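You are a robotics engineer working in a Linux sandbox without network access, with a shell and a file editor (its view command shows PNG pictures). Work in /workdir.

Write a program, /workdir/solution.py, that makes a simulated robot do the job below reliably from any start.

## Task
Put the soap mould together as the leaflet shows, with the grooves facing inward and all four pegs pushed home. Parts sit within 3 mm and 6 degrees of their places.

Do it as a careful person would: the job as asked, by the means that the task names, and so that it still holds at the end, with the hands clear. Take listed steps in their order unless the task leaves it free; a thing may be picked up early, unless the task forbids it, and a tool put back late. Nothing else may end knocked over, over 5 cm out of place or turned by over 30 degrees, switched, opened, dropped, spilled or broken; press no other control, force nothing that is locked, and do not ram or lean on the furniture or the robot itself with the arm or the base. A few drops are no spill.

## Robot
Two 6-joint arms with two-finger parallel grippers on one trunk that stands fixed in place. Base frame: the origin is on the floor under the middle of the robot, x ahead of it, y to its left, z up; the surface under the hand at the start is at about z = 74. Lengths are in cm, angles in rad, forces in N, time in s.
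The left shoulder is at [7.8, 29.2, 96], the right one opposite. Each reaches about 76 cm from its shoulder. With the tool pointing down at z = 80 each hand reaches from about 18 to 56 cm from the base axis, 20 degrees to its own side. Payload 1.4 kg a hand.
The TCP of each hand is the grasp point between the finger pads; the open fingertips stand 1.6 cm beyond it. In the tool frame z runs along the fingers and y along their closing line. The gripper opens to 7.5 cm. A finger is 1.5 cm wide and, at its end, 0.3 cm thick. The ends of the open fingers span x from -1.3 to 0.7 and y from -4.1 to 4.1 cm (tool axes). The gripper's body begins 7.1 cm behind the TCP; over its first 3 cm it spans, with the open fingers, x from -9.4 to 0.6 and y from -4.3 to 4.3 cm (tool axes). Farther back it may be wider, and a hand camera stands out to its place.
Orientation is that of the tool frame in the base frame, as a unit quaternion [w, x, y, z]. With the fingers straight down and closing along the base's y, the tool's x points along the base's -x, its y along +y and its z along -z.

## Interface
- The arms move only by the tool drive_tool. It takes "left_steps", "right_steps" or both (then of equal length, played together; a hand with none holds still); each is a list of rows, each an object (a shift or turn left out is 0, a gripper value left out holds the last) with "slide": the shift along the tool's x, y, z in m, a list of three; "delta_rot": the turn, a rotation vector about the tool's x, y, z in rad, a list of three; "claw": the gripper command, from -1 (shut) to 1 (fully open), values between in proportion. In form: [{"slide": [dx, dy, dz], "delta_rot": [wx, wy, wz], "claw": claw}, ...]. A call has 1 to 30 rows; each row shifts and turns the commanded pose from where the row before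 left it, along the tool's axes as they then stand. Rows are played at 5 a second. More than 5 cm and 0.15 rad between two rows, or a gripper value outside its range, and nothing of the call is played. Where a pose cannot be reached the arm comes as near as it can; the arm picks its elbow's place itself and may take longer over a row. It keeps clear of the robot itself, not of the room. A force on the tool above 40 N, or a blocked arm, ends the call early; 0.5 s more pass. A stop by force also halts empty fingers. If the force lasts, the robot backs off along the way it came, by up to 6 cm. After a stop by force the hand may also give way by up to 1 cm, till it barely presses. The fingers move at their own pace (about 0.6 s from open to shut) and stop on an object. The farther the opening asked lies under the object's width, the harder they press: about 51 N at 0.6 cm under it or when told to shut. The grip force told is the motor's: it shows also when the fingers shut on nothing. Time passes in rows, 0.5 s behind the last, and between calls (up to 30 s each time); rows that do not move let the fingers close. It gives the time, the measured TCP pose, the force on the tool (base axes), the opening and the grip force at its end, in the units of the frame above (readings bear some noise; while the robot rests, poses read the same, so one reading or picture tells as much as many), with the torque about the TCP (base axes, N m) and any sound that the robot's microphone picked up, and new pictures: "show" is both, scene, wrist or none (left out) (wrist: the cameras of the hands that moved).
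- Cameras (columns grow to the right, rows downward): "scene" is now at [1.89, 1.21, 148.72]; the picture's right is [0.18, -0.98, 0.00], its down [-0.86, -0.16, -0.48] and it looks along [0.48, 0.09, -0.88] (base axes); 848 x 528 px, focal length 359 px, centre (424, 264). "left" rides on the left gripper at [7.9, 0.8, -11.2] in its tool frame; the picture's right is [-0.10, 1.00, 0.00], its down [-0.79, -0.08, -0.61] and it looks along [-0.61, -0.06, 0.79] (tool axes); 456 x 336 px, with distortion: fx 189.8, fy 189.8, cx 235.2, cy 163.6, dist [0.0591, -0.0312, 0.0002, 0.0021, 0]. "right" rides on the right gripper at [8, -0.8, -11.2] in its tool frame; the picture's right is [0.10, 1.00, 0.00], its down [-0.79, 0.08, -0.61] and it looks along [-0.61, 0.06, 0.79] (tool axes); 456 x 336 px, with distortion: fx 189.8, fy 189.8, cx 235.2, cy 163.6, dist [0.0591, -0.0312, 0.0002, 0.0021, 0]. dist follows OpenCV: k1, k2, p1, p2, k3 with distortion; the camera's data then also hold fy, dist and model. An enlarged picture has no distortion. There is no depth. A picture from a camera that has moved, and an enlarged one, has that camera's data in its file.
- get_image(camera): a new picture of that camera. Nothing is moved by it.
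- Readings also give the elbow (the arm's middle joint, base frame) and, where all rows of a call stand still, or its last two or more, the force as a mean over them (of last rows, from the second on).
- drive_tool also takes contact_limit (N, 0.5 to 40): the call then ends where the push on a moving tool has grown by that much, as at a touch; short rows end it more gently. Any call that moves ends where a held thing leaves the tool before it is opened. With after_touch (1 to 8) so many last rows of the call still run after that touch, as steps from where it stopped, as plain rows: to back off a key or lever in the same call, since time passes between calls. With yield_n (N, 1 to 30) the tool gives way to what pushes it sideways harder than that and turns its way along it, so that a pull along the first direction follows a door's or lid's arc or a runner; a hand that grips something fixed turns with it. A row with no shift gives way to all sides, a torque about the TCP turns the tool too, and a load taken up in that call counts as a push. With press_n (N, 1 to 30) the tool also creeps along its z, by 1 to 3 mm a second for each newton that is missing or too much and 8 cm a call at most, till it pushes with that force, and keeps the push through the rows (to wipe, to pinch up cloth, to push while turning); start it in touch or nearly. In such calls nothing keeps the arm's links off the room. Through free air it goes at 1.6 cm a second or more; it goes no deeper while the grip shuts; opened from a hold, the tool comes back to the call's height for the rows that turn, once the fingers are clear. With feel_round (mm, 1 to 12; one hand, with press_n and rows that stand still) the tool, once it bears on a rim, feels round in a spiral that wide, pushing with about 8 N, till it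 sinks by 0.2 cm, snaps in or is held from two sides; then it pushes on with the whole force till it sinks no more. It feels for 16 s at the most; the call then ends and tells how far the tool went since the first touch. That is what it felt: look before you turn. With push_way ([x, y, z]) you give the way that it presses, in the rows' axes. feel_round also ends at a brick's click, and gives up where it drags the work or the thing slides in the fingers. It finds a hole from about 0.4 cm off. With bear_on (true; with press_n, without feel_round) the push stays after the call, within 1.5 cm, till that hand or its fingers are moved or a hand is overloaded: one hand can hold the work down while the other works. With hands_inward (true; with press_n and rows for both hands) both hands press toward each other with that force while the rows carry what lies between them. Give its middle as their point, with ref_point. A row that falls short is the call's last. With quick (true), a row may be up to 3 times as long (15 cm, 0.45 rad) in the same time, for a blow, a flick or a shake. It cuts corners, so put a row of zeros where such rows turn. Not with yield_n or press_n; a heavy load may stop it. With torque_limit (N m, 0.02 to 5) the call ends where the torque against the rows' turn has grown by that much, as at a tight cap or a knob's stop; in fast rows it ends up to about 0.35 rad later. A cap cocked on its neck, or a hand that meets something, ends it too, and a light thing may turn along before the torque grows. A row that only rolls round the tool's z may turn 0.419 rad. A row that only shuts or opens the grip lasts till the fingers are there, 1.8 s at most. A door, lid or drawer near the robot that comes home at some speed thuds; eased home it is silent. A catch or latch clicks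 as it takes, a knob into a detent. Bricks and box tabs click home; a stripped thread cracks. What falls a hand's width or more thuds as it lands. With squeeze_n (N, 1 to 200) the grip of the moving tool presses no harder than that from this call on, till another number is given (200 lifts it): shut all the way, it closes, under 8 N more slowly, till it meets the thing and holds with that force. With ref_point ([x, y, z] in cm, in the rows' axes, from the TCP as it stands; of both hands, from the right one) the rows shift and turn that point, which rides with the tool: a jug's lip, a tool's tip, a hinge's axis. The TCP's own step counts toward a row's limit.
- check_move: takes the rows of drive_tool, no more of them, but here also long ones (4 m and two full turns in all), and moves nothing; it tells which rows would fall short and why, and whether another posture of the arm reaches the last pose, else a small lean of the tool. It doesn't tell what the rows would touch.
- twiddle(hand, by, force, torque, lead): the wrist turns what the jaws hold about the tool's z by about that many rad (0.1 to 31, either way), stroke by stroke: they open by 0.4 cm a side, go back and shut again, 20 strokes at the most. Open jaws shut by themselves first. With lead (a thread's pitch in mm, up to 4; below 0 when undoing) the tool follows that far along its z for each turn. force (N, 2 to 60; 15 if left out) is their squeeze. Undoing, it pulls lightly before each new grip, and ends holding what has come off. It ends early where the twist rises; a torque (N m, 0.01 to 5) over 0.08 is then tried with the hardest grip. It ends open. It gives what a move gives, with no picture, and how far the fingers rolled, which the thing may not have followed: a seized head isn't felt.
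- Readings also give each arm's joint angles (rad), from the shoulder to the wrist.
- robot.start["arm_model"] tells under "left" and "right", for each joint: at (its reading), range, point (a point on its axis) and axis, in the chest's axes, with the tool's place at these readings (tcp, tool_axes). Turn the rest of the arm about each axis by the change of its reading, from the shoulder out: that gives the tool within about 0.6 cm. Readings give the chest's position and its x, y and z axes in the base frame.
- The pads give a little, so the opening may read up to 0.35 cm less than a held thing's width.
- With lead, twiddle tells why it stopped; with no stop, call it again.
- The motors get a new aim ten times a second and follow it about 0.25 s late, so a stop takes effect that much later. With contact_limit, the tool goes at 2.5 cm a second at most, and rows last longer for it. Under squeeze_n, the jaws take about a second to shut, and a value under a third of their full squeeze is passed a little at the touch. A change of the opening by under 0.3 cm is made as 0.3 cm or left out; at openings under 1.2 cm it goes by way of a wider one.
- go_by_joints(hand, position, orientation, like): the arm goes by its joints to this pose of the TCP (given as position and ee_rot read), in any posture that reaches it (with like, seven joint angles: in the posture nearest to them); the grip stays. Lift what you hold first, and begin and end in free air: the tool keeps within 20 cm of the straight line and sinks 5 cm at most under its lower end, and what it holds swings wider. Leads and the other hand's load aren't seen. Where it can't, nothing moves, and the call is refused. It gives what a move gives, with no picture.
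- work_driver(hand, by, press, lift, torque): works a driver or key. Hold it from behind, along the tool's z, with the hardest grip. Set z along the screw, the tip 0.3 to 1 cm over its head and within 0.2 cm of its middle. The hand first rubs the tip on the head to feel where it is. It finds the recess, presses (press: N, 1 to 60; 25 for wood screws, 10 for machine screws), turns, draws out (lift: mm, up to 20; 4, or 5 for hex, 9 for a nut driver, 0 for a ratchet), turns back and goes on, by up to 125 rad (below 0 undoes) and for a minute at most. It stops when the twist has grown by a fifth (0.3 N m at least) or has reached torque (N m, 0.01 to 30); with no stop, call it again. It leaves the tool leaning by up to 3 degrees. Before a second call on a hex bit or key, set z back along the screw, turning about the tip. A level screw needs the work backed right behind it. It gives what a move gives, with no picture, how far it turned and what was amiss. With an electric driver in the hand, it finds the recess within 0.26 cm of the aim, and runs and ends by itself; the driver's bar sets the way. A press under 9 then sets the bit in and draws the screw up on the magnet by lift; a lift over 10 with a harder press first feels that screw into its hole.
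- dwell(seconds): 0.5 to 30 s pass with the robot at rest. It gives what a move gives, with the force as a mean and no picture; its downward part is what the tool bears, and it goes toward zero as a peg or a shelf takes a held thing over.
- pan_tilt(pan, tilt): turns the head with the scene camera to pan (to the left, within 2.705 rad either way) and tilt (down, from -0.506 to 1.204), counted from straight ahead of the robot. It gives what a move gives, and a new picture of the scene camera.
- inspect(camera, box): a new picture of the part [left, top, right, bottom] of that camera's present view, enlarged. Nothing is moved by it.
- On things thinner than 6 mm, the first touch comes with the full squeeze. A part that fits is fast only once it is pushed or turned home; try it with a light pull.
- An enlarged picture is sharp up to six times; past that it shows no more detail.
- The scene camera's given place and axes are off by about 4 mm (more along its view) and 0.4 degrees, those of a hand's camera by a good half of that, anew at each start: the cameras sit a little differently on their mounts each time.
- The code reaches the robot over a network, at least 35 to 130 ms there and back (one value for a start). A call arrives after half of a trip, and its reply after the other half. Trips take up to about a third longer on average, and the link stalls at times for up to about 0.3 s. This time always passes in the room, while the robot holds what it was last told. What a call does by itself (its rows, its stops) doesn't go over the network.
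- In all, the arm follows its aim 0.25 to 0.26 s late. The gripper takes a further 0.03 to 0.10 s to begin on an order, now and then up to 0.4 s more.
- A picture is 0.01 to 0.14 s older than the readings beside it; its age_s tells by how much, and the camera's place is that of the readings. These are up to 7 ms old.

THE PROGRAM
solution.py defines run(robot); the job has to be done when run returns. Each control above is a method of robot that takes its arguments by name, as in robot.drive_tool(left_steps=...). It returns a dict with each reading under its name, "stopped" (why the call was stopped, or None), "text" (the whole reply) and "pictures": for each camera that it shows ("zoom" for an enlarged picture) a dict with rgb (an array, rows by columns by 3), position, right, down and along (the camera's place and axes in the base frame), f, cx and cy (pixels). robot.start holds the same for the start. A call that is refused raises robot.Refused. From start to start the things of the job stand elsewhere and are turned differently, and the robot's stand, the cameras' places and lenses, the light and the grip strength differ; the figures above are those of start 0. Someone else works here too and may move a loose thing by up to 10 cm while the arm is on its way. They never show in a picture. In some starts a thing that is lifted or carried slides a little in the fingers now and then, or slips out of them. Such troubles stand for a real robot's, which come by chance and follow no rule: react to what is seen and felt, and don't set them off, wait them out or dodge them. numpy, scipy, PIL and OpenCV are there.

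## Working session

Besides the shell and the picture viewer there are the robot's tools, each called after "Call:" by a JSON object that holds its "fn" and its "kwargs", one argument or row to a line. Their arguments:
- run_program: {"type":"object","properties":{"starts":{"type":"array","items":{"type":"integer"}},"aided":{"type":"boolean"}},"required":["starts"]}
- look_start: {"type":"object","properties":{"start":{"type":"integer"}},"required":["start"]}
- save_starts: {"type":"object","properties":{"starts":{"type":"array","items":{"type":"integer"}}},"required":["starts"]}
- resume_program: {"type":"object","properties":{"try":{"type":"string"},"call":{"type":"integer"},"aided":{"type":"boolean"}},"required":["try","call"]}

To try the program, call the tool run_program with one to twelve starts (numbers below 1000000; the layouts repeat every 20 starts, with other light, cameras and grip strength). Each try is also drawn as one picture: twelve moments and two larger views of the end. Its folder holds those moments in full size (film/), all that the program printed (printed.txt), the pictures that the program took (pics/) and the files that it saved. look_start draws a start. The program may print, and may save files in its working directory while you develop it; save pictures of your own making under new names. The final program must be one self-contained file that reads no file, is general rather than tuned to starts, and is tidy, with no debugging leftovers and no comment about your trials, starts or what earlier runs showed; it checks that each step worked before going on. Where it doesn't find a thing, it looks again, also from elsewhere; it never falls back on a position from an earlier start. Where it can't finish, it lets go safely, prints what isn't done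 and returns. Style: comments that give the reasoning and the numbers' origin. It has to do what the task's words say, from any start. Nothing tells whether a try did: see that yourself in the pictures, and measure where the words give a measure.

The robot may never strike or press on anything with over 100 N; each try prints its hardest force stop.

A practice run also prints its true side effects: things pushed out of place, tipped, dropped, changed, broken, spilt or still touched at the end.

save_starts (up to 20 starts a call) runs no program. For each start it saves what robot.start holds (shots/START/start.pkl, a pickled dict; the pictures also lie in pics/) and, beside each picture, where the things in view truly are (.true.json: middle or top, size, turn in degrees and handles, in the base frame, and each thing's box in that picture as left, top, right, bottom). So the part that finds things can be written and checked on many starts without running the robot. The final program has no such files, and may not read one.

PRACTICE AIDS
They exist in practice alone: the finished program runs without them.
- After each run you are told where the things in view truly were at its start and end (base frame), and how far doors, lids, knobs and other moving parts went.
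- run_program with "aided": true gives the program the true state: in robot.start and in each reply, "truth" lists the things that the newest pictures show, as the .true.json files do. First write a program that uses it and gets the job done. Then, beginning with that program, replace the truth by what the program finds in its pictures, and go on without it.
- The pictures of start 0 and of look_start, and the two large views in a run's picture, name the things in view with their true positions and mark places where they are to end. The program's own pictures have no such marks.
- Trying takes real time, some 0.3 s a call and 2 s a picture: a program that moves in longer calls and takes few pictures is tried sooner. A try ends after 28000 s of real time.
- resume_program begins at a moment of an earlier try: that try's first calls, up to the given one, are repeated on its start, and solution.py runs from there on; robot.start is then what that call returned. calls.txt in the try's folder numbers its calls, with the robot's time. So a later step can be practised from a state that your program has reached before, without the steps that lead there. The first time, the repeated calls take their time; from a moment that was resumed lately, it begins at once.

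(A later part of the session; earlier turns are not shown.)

```bash
cd /workdir; cat src/g_*.py
```

```text
# ---------------------------------------------------------------------------
# What is known of the table: the parts, the seats that can take them, and the
# looks that keep this up to date. The head stays still, so its camera is the
# reference for all places.
# ---------------------------------------------------------------------------

def flat_doubt(cm, deg):
    """Spreads of a thing that stands on a level face."""
    return doubt_of([cm, cm, 0.001], [0.01, 0.01, deg])


class Part(Node):
    def __init__(self, kind, number=None):
        super().__init__(kind if number is None else f"{kind} {number}", np.eye(4), SHAPES[kind])
        self.kind, self.seat, self.found, self.fallen = kind, None, False, False
        self.mishaps = collections.Counter()    # by arm and grip

    def doubt(self, cm, deg):
        """Spreads of a loose thing. One that has fallen over may also be tilted, most of all about its length."""
        return doubt_of(1.3 * cm, [2.5 * deg, deg, deg]) if self.fallen else flat_doubt(cm, deg)

    @property
    def plainness(self):
        """How plainly its edges show beside those of the other things; a peg is dark, round and mostly shaded."""
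        return 0.4 if self.kind == "peg" else 1.0

    @property
    def turns(self):
        """Turns about the upright axis that leave the part as it was."""
        return {"end board": [0.0], "side board": [0.0], "peg": np.arange(24) * 15 * DEG}.get(self.kind, [0.0, np.pi])


class Seat:
    """A place for one kind of part. Drawn out along `way` by `depth`, the part is just clear of it."""

    def __init__(self, name, kind, parent, local, depth=0.0, way=UP, holders=()):
        self.name, self.kind, self.parent, self.local = name, kind, parent, local
        self.depth, self.way, self.holders = depth, np.array(way, float), holders
        self.part, self.risk = None, 0.0

    @property
    def nominal(self):
        return self.local if self.parent is None else self.parent.pose @ self.local

    @property
    def pose(self):
        """The nominal pose, following the boards that hold the part wherever their play has put them."""
        T = self.nominal
        holders = [seat for seat in self.holders if seat.part is not None]
        if not holders:
            return T
        x = np.array([apply(inv(T), seat.nominal[:3, 3])[0] * (len(holders) > 1) for seat in holders])
        shifts = np.array([apply(inv(T) @ seat.part.pose @ inv(seat.nominal) @ T, [at, 0, 3]) - [at, 0, 3]
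                           for seat, at in zip(holders, x)])
        return T @ pose(shifts.mean(0) * [1, 1, 0], rot_z(shifts[:, 1] @ x / (x @ x + 1e-9)))

    @property
    def sideways(self):
        return not self.way[2]

    @property
    def approach(self):
        """Where a part comes down to before it enters. Side boards and pegs keep wide of what they have to pass."""
        passing = self.sideways or self.kind == "peg" and bool(self.holders)
        return self.way * (self.depth + 0.3) + ([0, -0.7, 0.4] if passing else [0, 0, 0.7])

    @property
    def slack(self):
        """How far short of home a part may seem. A side board must let the pegs' points into their holes; a divider
        sinks by its own weight, and is hard to measure once it is down in the mould."""
        return 0.22 if self.sideways else 0.45 if "divider" in self.kind else 0.25

    def short_by(self, part):
        """How far the farther end of a part is from home; a side board is judged at the height of its holes."""
        reach = 7.4 if part.kind == "end board" else part.shape.bounds[1, 0]
        ends = apply(inv(self.pose) @ part.pose, [[s * reach, 0, 2.5 * self.sideways] for s in BOTH])
        return (ends @ self.way).max()

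    def take(self, part):
        part.ride_on(self.parent)
        self.part, part.seat = part, self

    def release(self):
        self.part.ride_on(None)
        self.part.seat = None
        self.part = None


def mould_seats(base):
    """The seats of the mould, step by step as on the leaflet."""
    def seat(kind, x, y, z, quarters, depth, holders=(), way=UP):
        return Seat(f"{kind} at ({x:.0f}, {y:.0f})", kind, base, pose([x, y, z], rot_z(quarters * np.pi / 2)),
                    depth, way, holders)

    floor = BASE_TOP - POCKET_DEPTH
    ends = [seat("end board", s * END_X, 0, floor, s, POCKET_DEPTH) for s in BOTH]
    sides = [seat("side board", 0, s * SIDE_Y, BASE_TOP, 1 + s, 3.6, ends, way=[0, -1, 0]) for s in BOTH]
    pegs = [seat("peg", s * END_X, t * PEG_Y, BASE_TOP, 1 + t, TENON_TOP - POCKET_DEPTH, [end])
            for s, end in zip(BOTH, ends) for t in BOTH]
    longs = [seat("long divider", 0, y, BASE_TOP, 0, 5.0, ends) for y in LONG_Y]
    shorts = [seat("short divider", x, 0, BASE_TOP, 1, 5.0, sides) for x in SHORT_X]
    battens = [seat("batten", 0, s * DOWEL_Y, floor + 5.58, 0, 1.62, ends) for s in BOTH]
    return [ends, sides, pegs, longs, shorts, battens]


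# The level faces by which each thing is looked for: length, width, height above the table, material, and where
# the thing's own frame may lie relative to the face. Racks show best by the dividers in them.
CUES = {
    "base": [(33, 23, BASE_TOP, RED_WOOD, [pose()])],
    "long rack": [(24.6, 0.5, RACK_FLOOR + 5, WHITE, [pose([0, -y, 0]) for y in LONG_SLOTS]),
                  (14, 7.4, 1.95, RACK_WOOD, [pose()])],
    "short rack": [(15.4, 0.5, RACK_FLOOR + 5, WHITE, [pose([0, -y, 0]) for y in SHORT_SLOTS]),
                   (14.3, 10, 1.95, RACK_WOOD, [pose(R=rot_z(np.pi / 2))])],
    "side board": [(31, 1.4, 5, BROWN_WOOD, [pose()])],
    "end board": [(22, 1.8, 4.8, PALE_WOOD, [pose()]), (14.8, 1.8, 5.58, PALE_WOOD, [pose()])],
    "batten": [(29, 2, 1.3, DARK_WOOD, [pose()])],
    "peg block": [(14, 3.6, BLOCK_TOP, RACK_WOOD, [pose(R=rot_z(np.pi / 2))])],
}
# Where the grooves of a board notch its top: places along it, distance from the middle, height.
NOTCHES = {"end board": (LONG_Y, 0.7, 5.58), "side board": (SHORT_X, 0.5, 5.0)}


def groove_sign(board, views):
    """Positive where the notches show on the side on which the board's pose has them, else negative."""
    places, y, z = NOTCHES[board.kind]
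    marked = np.zeros(2)
    for view in views:
        for k, side in enumerate(BOTH):
            points = [[[x + along, side * y, z] for along in (-0.8, 0, 0.8)] for x in places]
            uv = view.pixels(apply(board.pose, points))[0]
            if view.shows(uv).all():
                before, notch, after = np.moveaxis(tint_of(view.colours(uv)) * [1, 3, 2], 1, 0)
                marked[k] += np.minimum(*np.linalg.norm([notch - before, notch - after], axis=2)).mean()
    return (marked[1] - marked[0]) / (marked.sum() + 0.05)


class World:
    HEAD = 0.12, 1.0        # pan and tilt from which the whole table shows
    TILES = [(x, y, 77) for x in (35, 66) for y in (-32, 15, 62)]
    BORNE_OUT, PLAIN = 0.3, 0.45    # in its true place a thing has a support of 0.4 to 0.7, in a false one under 0.25

    def __init__(self, robot):
        self.robot = robot
        self.arms = [Arm(robot, side) for side in ("left", "right")]
        self.base = Part("base")
        self.stands = [Part(kind) for kind in ("long rack", "short rack", "peg block")]
        self.steps = mould_seats(self.base)
        self.parts = [Part(step[0].kind, k + 1) for step in self.steps for k in range(len(step))]
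        self.slots = []
        for stand, kind, slots, floor, depth in zip(
                self.stands, ("long divider", "short divider", "peg"), (LONG_SLOTS, SHORT_SLOTS, SHORT_SLOTS),
                (RACK_FLOOR, RACK_FLOOR, BLOCK_FLOOR), (1.95, 1.95, BLOCK_TOP)):
            for y, part in zip(slots, self.of_kind(kind)):
                self.slots.append(Seat(f"{stand.kind} at {y:.0f}", kind, stand, pose([0, y, floor]), depth - floor))
                part.pose = self.slots[-1].pose
                self.slots[-1].take(part)
        self.head = self.picture = self.table = self.map = None
        self.from_edge = self.from_other = np.full((1, 1), 99.0)
        self.levelled = False

    def of_kind(self, kind):
        return [part for part in self.parts if part.kind == kind]

    def group(self, thing):
        """A thing and all that rides on it."""
        return [other for other in [self.base] + self.stands + self.parts if thing in other.chain()]

    def play_in(self, thing, share=1.0):
        """Doubts about the parts in a stand. Its slots are 2.4 mm too wide, so a jolt leaves a divider leaning by 10
        degrees; its holes let a peg lean by 6."""
        return {part: share * (doubt_of([0.07, 0.07, 0.02], [3, 3, 0.01]) if part.kind == "peg" else
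                               doubt_of([0.15, 0.08, 0.02], [6, 0.1, 0.4]))
                for part in self.parts if part.parent is thing and thing in self.stands}

    def holder(self, thing):
        """The arm that holds a thing, if any."""
        return next((arm for arm in self.arms if arm.hand in thing.chain()), None)

    def things(self):
        """All parts and stands whose places are known."""
        return [thing for thing in [self.base] + self.stands + self.parts
                if self.holder(thing) or thing.chain()[-1].found]

    def bodies(self):
        return self.things() + [node for arm in self.arms for node in arm.body]

    # -- pictures -----------------------------------------------------------

    def turn_head(self):
        self.picture = self.robot.pan_tilt(pan=self.HEAD[0], tilt=self.HEAD[1])["pictures"]["scene"]
        self.head = Node("head camera", camera_pose(self.picture))
        view = View(self.picture, self.head, None, self.bare)
        view.measure_table()
        self.table = view.table

    def _enlarge(self, name, picture, camera, point, zoom):
        height, width = picture["rgb"].shape[:2]
        half = np.array([width, height]) / (2 * zoom)
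        local = apply(inv(camera.pose), point)
        middle = local[:2] / max(local[2], 1) * picture["f"] + [picture["cx"], picture["cy"]]
        middle = np.clip(middle, half, [width, height] - half)
        box = np.r_[middle - half, middle + half].round().astype(int).tolist()
        return self.robot.inspect(camera=name, box=box)["pictures"]["zoom"]

    def head_view(self, point, f):
        """An enlarged picture from the head, centred on a point, with about this focal length."""
        picture = self._enlarge("scene", self.picture, self.head, point, min(f / self.picture["f"], 6))
        camera = Node("zoom", inv(camera_pose(self.picture)) @ camera_pose(picture), parent=self.head)
        view = View(picture, camera, self.table, self.bare)
        view.measure_table()
        return view

    def hand_view(self, arm, point=(0, 0, 0), zoom=1.0):
        picture = self._enlarge(arm.side, arm.picture, arm.camera, point, zoom)
        camera = Node("zoom", inv(arm.reading @ arm.mount) @ camera_pose(picture), parent=arm.camera)
        view = View(picture, camera, arm.table, self.bare)
        if zoom == 1:
            view.measure_table()
            arm.table = view.table
        return view

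    # -- surveys ------------------------------------------------------------

    def fit_alone(self, thing, views, cm, deg, starts=1):
        """Fit a loose thing, with what rides on it. Returns its support and the number of its visible marks."""
        group = self.group(thing)
        views = [view for view in views if view.shows(view.pixels(thing.pose[:3, 3])[0], 10)]
        if not views:
            return 0.0, 0
        others = [other for other in self.bodies() if other not in group]
        # Until the head camera's place is refined, the table may seem a few millimetres too high or low.
        doubt = thing.doubt(cm, deg) if self.levelled else doubt_of([cm, cm, 0.3], [0.3, 0.3, deg])
        fit = Fit(views, group, group + others, {thing: doubt, **self.play_in(thing)}, starts, rounds=3, spacing=7)
        # The base tells by itself, whatever has become of the parts on it.
        support, count = max(fit.support(), fit.support(thing)) if thing is self.base else fit.support()
        return support * min(count / (30 * thing.plainness), 1) / thing.plainness**0.5, count

    def overlaps(self, thing):
        """Whether a thing in its present pose would be inside another one."""
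        core = apply(thing.pose, thing.shape.bounds.mean(0) + np.outer(np.linspace(-0.3, 0.3, 7), [1, 0, 0])
                     * np.ptp(thing.shape.bounds, axis=0))
        return any(other.shape.gap(apply(inv(other.pose), core)).min() < 0.2
                   for other in self.things() if thing not in other.chain())

    def search_standing(self, thing, table_map):
        """Look for a thing all over the table, among the places that no other thing takes up. Returns its support."""
        group = self.group(thing)
        best, kept = 0.0, [node.local for node in group]
        last, thing.fallen = kept, False
        for *face, frames in CUES.get(thing.kind, []):
            tried = 0
            for place in table_map.rectangles(*face):
                if best > self.PLAIN or tried > 5:
                    break
                for frame in frames:
                    for node, local in zip(group, last):
                        node.local = local
                    # What rides on a thing tells its ends apart; it will not have been turned right round.
                    thing.pose = min((place @ pose(R=rot_z(turn)) @ frame for turn in thing.turns),
                                     key=lambda T: apart(T, thing.pose)[1])
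                    if not self.overlaps(thing):
                        tried += 1 / len(frames)
                        support, _ = self.fit_alone(thing, table_map.views, 0.6, 1.5, starts=12)
                        if support > best and not self.overlaps(thing):
                            best, kept = support, [node.local for node in group]
        for node, local in zip(group, kept):
            node.local = local
        if thing.kind in NOTCHES and groove_sign(thing, table_map.views) < 0:
            thing.pose = thing.pose @ pose(R=rot_z(np.pi))
        return best

    def search_fallen(self, part, table_map):
        """Try a part in every attitude where its colour shows unaccounted for. Returns its support."""
        part.fallen, last = True, part.pose
        obstacles, eye = Obstacles(self, [part]), table_map.views[0].camera.pose[:3, 3]
        middle, length = part.shape.bounds.mean(0), np.ptp(part.shape.bounds, axis=0).max()
        attitudes = [rot_y(np.pi / 2)] if part.kind == "peg" else [rot_x(roll) for roll in np.arange(0, 360, 30) * DEG]

        def rated(T, cm, deg, starts):
            part.pose = T
            support, count = self.fit_alone(part, table_map.views, cm, deg, starts)
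            # A board's plain back matches its grooved face too, so it is the sum of what is borne out that counts.
            merit = (support - 0.2) * count * (1 - 0.02 * apart(last, part.pose)[1])
            return merit * (obstacles.room_for_part(part.pose, part.shape) > -0.8), support, part.pose

        def rested(T):
            # One camera tells distance badly, but a part has to rest on something. In a wrong attitude it would be
            # pushed up on to its neighbours, so it is also tried on the table.
            lowest, clear = obstacles.rests(T, part.shape, eye)
            return [clear, lowest] if clear[2, 3] - lowest[2, 3] > 1.5 else [clear]

        found = [(0.0, 0.0, last)]
        for place, shown in table_map.patches(part.shape.material, self.bodies(), self.bare)[:3]:
            if 0.35 * length < shown and max(support for _, support, _ in found) < self.PLAIN:
                # Either end may be hidden.
                shifts = [0] if shown > length - 2 else np.array(BOTH) * (length - shown) / 2
                found += [rated(T, 0.7, 3.5, 12) for shift, turn, R in itertools.product(shifts, (0, np.pi), attitudes)
                          for T in rested(place @ pose([shift, 0, 0], rot_z(turn) @ R) @ pose(-middle))]
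        found = [rated(T, 0.4, 2, 20) for _, _, first in sorted(found, key=lambda entry: -entry[0])[:5] for T in rested(first)]
        log("fallen", *[f"{m:.0f}/{s:.2f}/{T[2, 3]:.1f}" for m, s, T in found])
        merit, support, T = max(found, key=lambda entry: entry[0])
        part.pose = min(rested(T), key=lambda rest: abs(rest[2, 3] - T[2, 3]))
        # Among so many attitudes one always matches a few edges by chance.
        return support if merit > 16 * part.plainness**2 else 0.0

    def search_seats(self, part, views):
        """Look for a part in the empty seats of its kind, where it may have fallen back in. Returns whether it has."""
        last = part.pose
        for seat in self.slots + sum(self.steps, []):
            if seat.kind == part.kind and seat.part is None and seat.parent.found:
                part.pose = seat.pose
                seat.take(part)
                doubt = self.play_in(seat.parent).get(part, doubt_of(0.1, 1))
                support, count = Fit(views, [part], self.bodies(), {part: doubt}, starts=20).support()
                log("in seat?", seat.name, support, count)
                if support > self.BORNE_OUT * part.plainness**0.5 and count > 10:
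                    return True
                seat.release()
        part.pose = last
        return False

    def search(self, thing, table_map):
        last = thing.pose
        support = self.search_standing(thing, table_map)
        if support < self.PLAIN and thing in self.parts and self.from_edge.size > 1:
            standing, thing.pose = thing.pose, last
            fallen = self.search_fallen(thing, table_map)
            if fallen < support + 0.05:
                thing.pose, thing.fallen = standing, False
            support = max(support, fallen)
            if support < self.PLAIN and self.search_seats(thing, table_map.views):
                support, thing.fallen = 1.0, False
        thing.found = support > self.BORNE_OUT
        if not thing.found:
            thing.pose = last
        log("search", thing.name, support, thing.fallen, thing.pose[:3, 3], yaw_of(thing.pose) / DEG, tilt_of(thing.pose) / DEG)

    def search_all(self, table_map):
        for thing in self.loose():
            if not thing.found:
                self.search(thing, table_map)

    def lose(self, part):
        """The part is not where it was thought to be."""
        if part.seat is not None:
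            part.seat.release()
        part.ride_on(None)
        part.found = False

    def loose(self):
        """The things that stand on the table by themselves, the large ones first."""
        things = [thing for thing in [self.base] + self.stands + self.parts if thing.parent is None]
        return sorted(things, key=lambda thing: [*CUES, thing.kind].index(thing.kind))

    def survey(self):
        """Find everything anew that is no longer in its last known place. The arms must be out of the way."""
        self.map = TableMap([self.head_view(point, 1100) for point in self.TILES])
        for thing in self.loose():
            thing.found = thing.found and self.fit_alone(thing, self.map.views, 0.3, 1, starts=8)[0] > self.BORNE_OUT
        self.search_all(self.map)
        if not self.levelled:
            self.level()
            self.search_all(self.map)
            self.chart()
        elif all(thing.found for thing in self.loose()):
            self.chart()

    def examine(self):
        """Measure the mounted parts one by one. Those that are gone leave their seats; returns those not home."""
        mounted, proud = self.group(self.base)[1:], []
        views = [self.head_view(apply(self.base.pose, [s * 7.5, t * 5.5, 5]), 2200)
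                 for s, t in itertools.product(BOTH, BOTH) if mounted]
        self.fit_alone(self.base, views, 0.1, 0.4)
        for part in mounted:
            seat = part.seat
            part.pose = seat.pose
            doubt = doubt_of([0.07, 0.3, 0.02], [1, 0.1, 1]) if seat.sideways else doubt_of([0.06, 0.05, 0.3], [0.7, 1, 0.2])
            for share in (1, 4):
                # The wide search is only for a part that the narrow one does not find.
                support, count = Fit(views, [part], self.bodies(), {part: doubt * share}, starts=20 * share).support()
                if support > 0.2 * part.plainness:
                    break
            log("examined", part.name, support, count, seat.short_by(part), own_step(seat.pose, part.pose))
            if support < 0.15 * part.plainness and count > 10:
                # It may only be hard to see; it counts as gone if it shows somewhere else.
                self.lose(part)
                self.search(part, self.map)
                if not part.found:
                    part.pose = seat.pose
                    seat.take(part)
            elif seat.short_by(part) > min(seat.slack, 0.3):
                proud.append(part)
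        return proud

    def level(self):
        """Everything stands on the table, which fixes the head camera's height and lean."""
        found = [thing for thing in self.loose() if thing.found]
        if len(found) < 4:
            raise Trouble("too few of the parts show on the table")
        eye = self.head.pose[:3, 3]
        for thing in found:
            p = thing.pose[:3, 3]
            thing.pose = pose(eye + (p - eye) * (TABLE_Z - eye[2]) / (p[2] - eye[2]), rot_z(yaw_of(thing.pose)))
        doubts = {thing: flat_doubt(0.5, 1) for thing in found}
        Fit(self.map.views, self.things(), self.bodies(), {self.head: doubt_of(0.4, 0.4), **doubts}, rounds=5)
        self.map.layers.clear()
        self.levelled = True

    def chart(self):
        """Chart the table top in cells of 1 cm: how far each is from its edge and from things that are no parts."""
        step = self.map.PX
        xy = self.map.xy[::step, ::step]
        tint = cv2.blur(self.map.tints(0), (step, step))[::step, ::step]
        green = (abs(tint - [-0.3, 0, 0]) < [0.55, 0.085, 0.12]).all(-1) & self.map.tints(0)[::step, ::step].any(-1)
        eye = self.head.pose[:3, 3]
        rays = unit(np.dstack([xy, np.full(xy.shape[:2], TABLE_Z)]).reshape(-1, 3) - eye)
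        hidden = look_along(eye, rays, self.bodies())[1].reshape(green.shape)
        parts = ((hidden != TABLE) & (hidden != ROBOT)).astype(np.uint8)
        # The table's legs are green too, but narrow.
        top = cv2.morphologyEx(green | cv2.dilate(parts, np.ones((3, 3))), cv2.MORPH_OPEN, np.ones((9, 9)),
                               borderValue=0)
        _, labels, sizes, _ = cv2.connectedComponentsWithStats(top)
        outline = cv2.convexHull(np.argwhere(labels == 1 + sizes[1:, -1].argmax())[:, ::-1])
        top = cv2.fillConvexPoly(np.zeros_like(top), outline, 1)
        bare = cv2.medianBlur(green.astype(np.uint8), 3)
        other = top & (1 - cv2.dilate(bare | (hidden != TABLE), np.ones((3, 3))))
        other = cv2.dilate(cv2.medianBlur(other, 3), np.ones((3, 3)))
        self.from_edge, self.from_other = (cv2.distanceTransform(free, cv2.DIST_L2, 5) for free in (top, 1 - other))

    def bare(self, points):
        return (self.charted(self.from_edge, points) > 0) & (self.charted(self.from_other, points) > 0)

    def charted(self, chart, points):
        cell = np.clip((points[..., :2] - TableMap.LOW).round().astype(int), 0, np.array(chart.shape) - 1)
        return chart[cell[..., 0], cell[..., 1]]
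```

```bash
cd /workdir; cat src/h_*.py
```

```text
# ---------------------------------------------------------------------------
# Planning: which arm takes a part with which grip, and where the part is set
# down on the way if no one grip serves at both ends.
# ---------------------------------------------------------------------------

SAFE_Z = TABLE_Z + 11.2     # hands travel above this; the pegs of the finished mould end 9.2 cm above the table
TRUNK_X, TRUNK_TOP = 17.8, 86.6     # check_move holds a hand back at 16.4 and 86.2, as read; readings may be 2 cm off


class Grip:
    """The hand's pose in a part's frame. `point` of the part comes to lie at `pad` of the tool; `room` is left
    between the part and each open finger. The hand comes from above when the part is turned by `lying`."""

    def __init__(self, point, heading, pitch, width, cost, room=0.7, pad=(-0.3, 0, 0.6), rough=False, lying=None):
        self.flat, self.attitude = lying is not None, np.eye(3) if lying is None else lying
        R = self.attitude.T @ downward(heading, pitch * DEG)
        self.pose, self.pad = pose(point - R @ pad, R), pad
        self.width, self.opening, self.rough = width, width + 2 * room, rough
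        self.name = f"{'flat ' * self.flat}at {point[0]:.0f}, heading {heading / DEG:.0f}, pitch {pitch}"
        # At a pitch of 10 degrees the wrist is right above the fingertips, and a push bends it least.
        self.cost = cost + ((pitch - 10) / 25) ** 2


def backed_off(T, share=1.0):
    """Where an open hand waits before it takes the pose T: its tips are then a centimetre above the part."""
    up_between_fingers = UP - T[..., :3, 1] * T[..., 2, 1, None]
    return shifted(T, share * (up_between_fingers * 1.2 - T[..., :3, 2] * 2.0))


def tips_below_pad(pitch):
    """How far the lowest corner of the fingertips lies below a grip's usual pad point."""
    return np.cos(pitch * DEG) + max(0.97 * np.sin(pitch * DEG), -0.09 * np.sin(pitch * DEG))


def hand_shapes(T, opening):
    return [(T, PALM)] + [(T @ pose([0, s * opening / 2, 0]), FINGERS[s]) for s in BOTH]


def gap_between(these, those):
    """Least distance between two lists of (pose, shape)."""
    return min(b.gap(apply(inv(B) @ A, a.points)).min()
               for one, other in ((these, those), (those, these)) for A, a in one for B, b in other)


@functools.lru_cache
def grips_for(kind):
    pitches = range(-20, 46, 5)
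    if kind == "peg":
        # When a peg is home, the side board's top is at 5.0 of its height; the fingertips stay 0.55 cm above that.
        return [Grip([0, 0, 5.55 + tips_below_pad(pitch)], 0, pitch, 1.6, 0, room=1.0) for pitch in range(0, 51, 5)]
    (_, _, _), (_, half, top) = SHAPES[kind].bounds
    top, span = {"end board": (5.58, 4), "short divider": (5, 1.2), "long divider": (5, 6)}.get(kind, (top, 10))
    grips = []
    for heading in [0, np.pi] if kind in NOTCHES else [0]:
        for x, pitch in itertools.product(np.linspace(-span, span, 5 if span < 5 else 11), pitches):
            # A batten is so low that the fingertips have to be kept 0.25 cm above its underside.
            grips.append(Grip([x, 0, max(top - 0.9, tips_below_pad(pitch) + 0.25)], heading, pitch, 2 * half,
                              (x / 4) ** 2, room=1.2 if "divider" in kind else 0.7))
    if kind == "end board":
        # A dowel can be taken from any side, and so at full stretch. That is only to bring the board nearer.
        for s, heading, pitch in itertools.product(BOTH, np.arange(0, 360, 15) * DEG, (30, 40, 45, 50)):
            grips.append(Grip([s * DOWEL_Y, 0, 6.45], heading, pitch, 0.84, 6, pad=(0.1, 0, 1.15), rough=True))
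    return grips


# Where a lying part offers two parallel faces to the pads: place along it, and their heights in the upright part.
FLAT_SPOTS = {
    "end board": [(x, 0, 5.58) for x in (-2.5, 0, 2.5)] + [(s * 9.6, 2.1, TENON_TOP) for s in BOTH],
    "side board": [(x, 0, 5) for x in range(-14, 15, 2)],
    "long divider": [(x, 0, 5) for x in (-9.8, -4.9, 0, 4.9, 9.8)],
    "short divider": [(x, 0, 5) for x in (-6, -4.5, 0, 4.5, 6)],
    "batten": [(x, 0, 1.3) for x in range(-12, 13, 3)],
}


@functools.lru_cache
def flat_grips_for(kind):
    """Grips on a part that lies on its side."""
    shape, grips = SHAPES[kind], []
    for heading, pitch in itertools.product((0, np.pi), range(-30, 46, 15)):
        if kind == "peg":
            # The shank lies 0.6 cm above the table, and the fingertips have to reach past its middle.
            grips += [Grip([0.45 - tips_below_pad(pitch), 0, z], heading, pitch, 0.85, (pitch / 15) ** 2,
                           lying=rot_y(np.pi / 2)) for z in (2.0, 3.0)]
            continue
        half = shape.bounds[1, 1]
        above = tips_below_pad(pitch) + min(0.5 * half, 0.25) - half
        grips += [Grip([x, face * above, (low + high) / 2], heading, pitch, high - low,
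                       (x / 5) ** 2 + (pitch / 60 / half) ** 2, room=0.55, lying=rot_x(face * np.pi / 2))
                  for face in BOTH for x, low, high in FLAT_SPOTS[kind]]
    return [grip for grip in grips if gap_between(hand_shapes(grip.pose, grip.width + 0.5), [(np.eye(4), shape)]) > 0.15]


class Obstacles:
    """Things that a hand or its load must keep clear of; with `built`, also the mould as it will stand."""

    def __init__(self, world, without=(), built=False):
        self.world = world
        if built:
            without = list(without) + [part for part in world.parts if part.kind != "batten"]
        self.things = [(inv((thing.seat or thing).pose), thing.shape) for thing in world.things() if thing not in without]
        if built:
            self.things += [(inv(seat.nominal), SHAPES[seat.kind]) for step in world.steps[:-1] for seat in step]
        self.points = np.vstack([apply(np.linalg.inv(T), shape.points) for T, shape in self.things])

    def gap(self, points):
        """Least distance of the points from the things and the table."""
        least = points[:, 2].min() - TABLE_Z
        for T, shape in self.things:
            own = apply(T, points)
            near = own[((own > shape.bounds[0] - 2) & (own < shape.bounds[1] + 2)).all(1)]
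            least = shape.gap(near).min(initial=least)
        return least

    def room_for_hand(self, T, opening):
        """Clearance of a hand, the space between its fingers included. The rough palm needs 0.5 cm more."""
        own = apply(inv(T), self.points)
        own = own[(abs(own[:, 1]) < 7) & (own[:, 2] < 3) & (abs(own[:, 0]) < 12)]
        folded = np.c_[own[:, 0], np.maximum(abs(own[:, 1]) - opening / 2, 0.14), own[:, 2]]
        tips = FINGERS[1].vertices + [0, opening / 2, 0]
        tips, palm = apply(T, np.vstack([tips, tips * [1, -1, 1]])), apply(T, PALM.vertices)
        outline = np.vstack([tips, palm])
        from_other = self.world.charted(self.world.from_other, outline[outline[:, 2] < TABLE_Z + 20]).min(initial=9)
        from_trunk = (palm[:, ::2] - [TRUNK_X, TRUNK_TOP]).max(1).min()
        return min(FINGERS[1].gap(folded).min(initial=9), PALM.gap(own[own[:, 2] < -3]).min(initial=9) - 0.5,
                   self.gap(tips), self.gap(palm) - 0.5, from_other - 0.5, from_trunk)

    def lets_in(self, T, opening, margin):
        """Whether a hand can come down to T. Heights are known better than places, so it is tried a little higher."""
        return all(self.room_for_hand(at, opening) > margin
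                   for at in (shifted(T, UP * max(margin - 0.05, 0)), backed_off(T, 0.5), backed_off(T)))

    def room_for_part(self, T, shape):
        own = apply(inv(T), self.points)
        near = own[((own > shape.bounds[0] - 2) & (own < shape.bounds[1] + 2)).all(1)]
        return min(shape.gap(near).min(initial=9), self.gap(apply(T, shape.points)))

    def rests(self, T, shape, eye):
        """T moved along the line of sight from eye: down to the table, and from there up until the shape is clear."""
        sight = eye - apply(T, shape.bounds.mean(0))
        sight /= sight[2]
        lowest = shifted(T, sight * (TABLE_Z - apply(T, shape.vertices)[:, 2].min()))
        places = (shifted(lowest, sight * rise) for rise in np.arange(0, 9, 0.2))
        return lowest, next((place for place in places if self.room_for_part(place, shape) > -0.15), T)


def spare_seats(world, part):
    """Free places where a part stands safely for a while. Dividers and pegs need a slot or a hole."""
    if part.kind in CUES:
        return free_places(world, part)
    return [seat for seat in world.slots + sum(world.steps, [])
            if seat.kind == part.kind and seat.part is None and seat.parent.found]


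def free_places(world, part):
    """Places with room for a part on the table; an end board may also stand on the middle of the base."""
    low, high = part.shape.bounds
    line = np.outer(np.linspace(low[0], high[0], 15), [1, 0, 0])
    others = np.vstack([apply(thing.pose, thing.shape.points) for thing in world.things()
                        if thing not in (part, world.base)])
    tree, to_base, seats = cKDTree(others[:, :2]), inv(world.base.pose), []
    for x, y, yaw in itertools.product(range(24, 62, 3), range(-45, 66, 3), np.arange(0, 360, 30) * DEG):
        T = pose([x, y, TABLE_Z], rot_z(yaw))
        points = apply(T, line)
        on_base = abs(apply(to_base, points))[:, :2]
        if part.kind == "end board" and (on_base[2:-2] < [END_X - 2.5, 8]).all():
            T[2, 3] += BASE_TOP
        elif (on_base < [16.5 + 2.5, 11.5 + 2.5]).all(1).any() or world.charted(world.from_edge, points).min() < 2.5:
            continue
        if world.charted(world.from_other, points).min() > 4 and tree.query(points[:, :2])[0].min() > 3:
            seats.append(Seat(f"a free place at ({x}, {y})", part.kind, None, T))
            # A board that topples may slide on for some 10 cm.
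            seats[-1].risk = max(10 - world.charted(world.from_edge, points).min(), 0) / 3
    return seats


def strain(margin):
    """The cost of a pose whose joints are this far from their ends."""
    return np.where(margin > 0.03, (np.maximum(0.35 - margin, 0) / 0.17) ** 2, np.inf)


Hop = collections.namedtuple("Hop", "part arm grip start seat turn cost")


class Planner:
    """Finds the cheapest way for a part into a seat. Costs stand for awkwardness: grips off the middle, a leaning
    hand, joints near their ends, and every setting down, the more so near the table's edge."""

    HOP_COST = 4.0

    def __init__(self, world, part, goal, margin=0.4, built=False):
        self.world, self.part, self.margin = world, part, margin
        self.obstacles = Obstacles(world, [part], built)
        held = [(arm, arm.grip) for arm in world.arms if arm.load is part]
        self.holds = held + [(arm, grip) for arm in world.arms for grip in grips_for(part.kind)]
        here = part.seat or Seat("its place", part.kind, None, part.pose)
        self.seats, self.costs, self.checked = [], np.zeros((0, len(part.turns), len(self.holds))), set()
        self._add([here, goal])
        if held:
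            self.start_with(0)

    def start_with(self, hold):
        """The part is already in this hold, so the first hop has to do with it."""
        self.costs[0] = np.inf
        self.costs[0, 0, hold] = 0
        self.checked.add((0, 0, hold))

    def _add(self, seats):
        turns = np.array([pose(R=rot_z(turn)) for turn in self.part.turns])
        places = np.array([seat.pose for seat in seats])
        drawn = np.array([T[:3, :3] @ seat.approach for T, seat in zip(places, seats)]) * 1.1
        costs, risks = np.zeros((len(seats), len(turns), len(self.holds))), np.array([[seat.risk] for seat in seats])
        for k, (arm, grip) in enumerate(self.holds):
            hands = places[:, None] @ turns @ grip.pose
            margin = np.min([joint_margin(arm.model.joints_for(T))
                             for T in (hands, shifted(hands, drawn[:, None]), backed_off(hands))], axis=0)
            costs[..., k] = strain(margin) + risks + grip.cost / 2 + self.part.mishaps[arm, grip.name]
            costs[[grip.flat or grip.rough and seat.depth > 0 for seat in seats], :, k] = np.inf
        self.seats, self.costs = self.seats + seats, np.concatenate([self.costs, costs])

    def _clear(self, seat, turn, hold):
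        grip, seat = self.holds[hold][1], self.seats[seat]
        T = seat.pose @ pose(R=rot_z(self.part.turns[turn])) @ grip.pose
        if PALM.gap(apply(inv(grip.pose), self.part.shape.points)).min() < 0.8:
            return False
        return self.obstacles.lets_in(T, grip.opening, self.margin)

    def _cheapest(self):
        """Cost and stops (seat, turn, hold) of the cheapest route from the first seat to the second."""
        turn, cost = self.costs.argmin(1), self.costs.min(1)
        reached = np.where(np.arange(len(cost)) == 0, 0.0, np.inf)
        routes, best = [[]] * len(cost), (np.inf, [])
        for _ in range(3):
            taken = reached[:, None] + cost
            source = taken.argmin(0)
            brought = taken.min(0) + cost + self.HOP_COST
            hold, reached = brought.argmin(1), brought.min(1)
            routes = [routes[source[h]] + [(source[h], turn[source[h], h], h), (s, turn[s, h], h)]
                      for s, h in enumerate(hold)]
            best = min(best, (reached[1], routes[1]), key=lambda found: found[0])
        return best

    def _solve(self):
        while True:
            total, stops = self._cheapest()
            if total == np.inf:
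                return total, []
            blocked = [stop for stop in stops if stop not in self.checked and not self._clear(*stop)]
            if not blocked:
                return total, stops
            self.checked.update(set(stops) - set(blocked))
            self.costs[tuple(np.transpose(blocked))] = np.inf

    def route(self, relays=True):
        """The hops of the best route, each with the cost of the whole; none if there is no way."""
        total, stops = self._solve()
        if relays and total > 2.5 * self.HOP_COST and len(self.seats) == 2:
            spare = [seat for seat in spare_seats(self.world, self.part) if seat is not self.seats[1]]
            if spare:
                self._add(spare)
                total, stops = self._solve()
        return [Hop(self.part, *self.holds[hold], self.part.turns[first], self.seats[seat], self.part.turns[last], total)
                for (_, first, hold), (seat, last, _) in zip(stops[::2], stops[1::2])]


class Handover:
    """No one grip both picks a lying part up and stands it on its edge. So one hand takes it across its height and
    holds it out, upright or leaning, and the other takes it from there by its top."""

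    WAIT = 3.5          # the empty hand comes and leaves by a pose backed off this many times as far as usual

    def __init__(self, world, part, goal, margin):
        self.world, self.part, self.margin = world, part, margin
        lean = rot_y if part.kind == "peg" else rot_x
        self.places = np.array([pose([x, y, TABLE_Z + z], rot_z(yaw * DEG) @ lean(tilt * DEG)) for x, y, z, yaw, tilt
                                in itertools.product((35, 41, 47), (-12, 0, 12), (18, 24), range(0, 360, 15), range(-60, 61, 15))])
        self.planner = Planner(world, part, goal, margin)
        self.give = self.take = self.place = None

    def _strain(self, arm, hands):
        joints = [arm.model.joints_for(T) for T in (hands, backed_off(hands, self.WAIT))]
        return strain(np.minimum(*map(joint_margin, joints)))

    def _picks(self, arm):
        """The best few grips, with their costs, in which the arm can pick the part up."""
        if any(other.load is self.part for other in self.world.arms):
            return [(0.0, arm.grip)] if arm.load is self.part else []
        rated = []
        for grip in flat_grips_for(self.part.kind):
            T = self.part.pose @ grip.pose
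            margin = joint_margin(arm.model.joints_for(np.array([T, backed_off(T)]))).min()
            cost = strain(margin) + grip.cost / 2 + self.part.mishaps[arm, grip.name]
            if cost < np.inf and self.planner.obstacles.lets_in(T, grip.opening, self.margin):
                rated.append((cost, grip))
        return sorted(rated, key=lambda pick: pick[0])[:12]

    def _options(self):
        """Pairs of holds that meet at some place, with their cost and that of each place."""
        for giver, taker in itertools.permutations(self.world.arms):
            gives = [(cost + self._strain(giver, self.places @ grip.pose), grip) for cost, grip in self._picks(giver)]
            for hold, (arm, grip) in enumerate(self.planner.holds):
                if gives and arm is taker and not grip.rough and grip.cost < 4:
                    for turn in self.part.turns:
                        taking = self._strain(taker, self.places @ pose(R=rot_z(turn)) @ grip.pose)
                        taking += grip.cost + self.part.mishaps[arm, grip.name]
                        for giving, flat in gives:
                            best = np.argpartition(giving + taking, 6)[:6]
                            yield ((giving + taking)[best].min(), Hop(self.part, giver, flat, 0, None, 0, 0), hold, turn,
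                                   sorted(best, key=lambda k: giving[k] + taking[k]))

    def _passes(self, hop, place, others):
        """Whether a hand keeps clear of the others, and of the table, on its way between a grip and its rest."""
        T = place @ pose(R=rot_z(hop.start)) @ hop.grip.pose
        model, opening = hop.arm.model, hop.grip.opening
        waiting = model.joints_for(backed_off(T, self.WAIT))
        near = [backed_off(T, share) for share in (0, 1, 2)]
        far = [model.pose_at(q) for q in np.linspace(waiting, hop.arm.resting, 14)]
        return (joint_margin(waiting) > 0.03
                and all((apply(at, PALM.vertices).min(0) > [TRUNK_X, -99, SAFE_Z + 1]).all() for at in (T, far[0]))
                and all(gap_between(hand_shapes(at, opening), others[1:]) > 1.0 for at in near)
                and all(gap_between(hand_shapes(at, opening), others) > 2.5 for at in far))

    def plan(self):
        """Choose both grips and the meeting place. Returns whether there is a way."""
        usable = functools.lru_cache(lambda hold: self.planner.start_with(hold) or bool(self.planner.route()))
        for cost, give, hold, turn, places in sorted(self._options(), key=lambda option: option[0])[:1500]:
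            take = Hop(self.part, *self.planner.holds[hold], turn, None, 0, cost)

            def shapes(hop, place):
                return [(place, self.part.shape)] + hand_shapes(place @ pose(R=rot_z(hop.start)) @ hop.grip.pose, hop.grip.opening)

            if cost < np.inf and gap_between(shapes(give, np.eye(4))[1:], shapes(take, np.eye(4))[1:]) > 1.0 and usable(hold):
                for place in self.places[places]:
                    if self._passes(give, place, shapes(take, place)) and self._passes(take, place, shapes(give, place)):
                        self.give, self.take, self.place = give, take, place
                        return True
        return False


class Pull:
    """Draws a low thing nearer that is out of a grip's reach: the open fingers, which reach farther when they lean
    outward, go down behind its long side and come back. The hand is at `along` of that side. Rolled by a quarter
    turn and shut, it guides the thing less well, but reaches 3 cm farther and keeps its camera off the table."""

    BEHIND = 0.9        # between the fingers and the thing when they go down
    TIP_HEIGHT = 0.45

    def __init__(self, thing, arm, along, pitch, roll):
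        self.thing, self.arm, self.along, self.pitch, self.roll = thing, arm, along, pitch * DEG, roll
        self.opening, self.distance = 0.0 if roll else FULL_OPENING, 0.0
        self.side = np.sign(apply(inv(thing.pose), ARM_ROOT[arm.side])[1])

    @property
    def way(self):
        return self.thing.pose[:3, 1] * self.side

    def hand(self, drawn=0.0):
        """The hand's pose when the fingers have come this far beyond their first touch."""
        _, half, height = self.thing.shape.bounds[1]
        R = downward(np.arctan2(self.way[1], self.way[0]), self.pitch) @ rot_z(self.roll * np.pi / 2)
        corner = [0.14, -0.45 * self.roll] if self.roll else [FINGER_FRONT, 0]
        behind = half + (height - self.TIP_HEIGHT) * np.tan(self.pitch) - drawn
        tip = apply(self.thing.pose, [self.along, -self.side * behind, self.TIP_HEIGHT])
        return pose(tip - R @ [*corner, FINGER_SECTIONS[0][0]], R)

    def outcome(self, drawn):
        """Where the thing slides to. Pulled off its middle it also turns, against friction that acts on average a
        quarter of its length from the middle."""
        lever = np.sign(self.along) * max(abs(self.along) - self.opening / 2, 0)
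        spread = (self.thing.shape.bounds[1, 0] / 2) ** 2
        T = self.thing.pose
        return nudged(T, np.r_[self.way * spread, 0, 0, self.side * lever] * drawn / (spread + lever**2))

    def extend(self, world, most):
        """Find how far the thing can be drawn. Returns that distance."""
        for_hand, for_thing = Obstacles(world), Obstacles(world, world.group(self.thing))
        start = self.hand(-self.BEHIND)
        if joint_margin(self.arm.model.joints_for(np.array([start, shifted(start, UP * 3)]))).min() < 0.06 \
                or for_hand.room_for_hand(start, self.opening) < 0.25:
            return 0.0
        for drawn in np.arange(1, most + 0.1, 0.5):
            hand, T = self.hand(drawn), shifted(self.outcome(drawn), UP)
            if joint_margin(self.arm.model.joints_for(hand)) < 0.06 or for_thing.room_for_hand(hand, self.opening) < 0.25 \
                    or for_thing.room_for_part(T, self.thing.shape) < 0.7 \
                    or world.charted(world.from_edge, apply(T, self.thing.shape.vertices)).min() < 1:
                break
            self.distance = drawn
        return self.distance


def pulls_for(world, thing, most):
    """For each arm, place along the thing and roll, the most upright pull that is worth while."""
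    places, rolls = ([0], [0]) if thing is world.base else ([-12, -9, -6, 0, 6, 9, 12], [0, -1, 1])
    found = []
    for arm, along, roll in itertools.product(world.arms, places, rolls):
        pulls = (Pull(thing, arm, along, pitch, roll) for pitch in range(15, 56, 5))
        found += itertools.islice((pull for pull in pulls if pull.extend(world, most) >= 2), 1)
    return found
```

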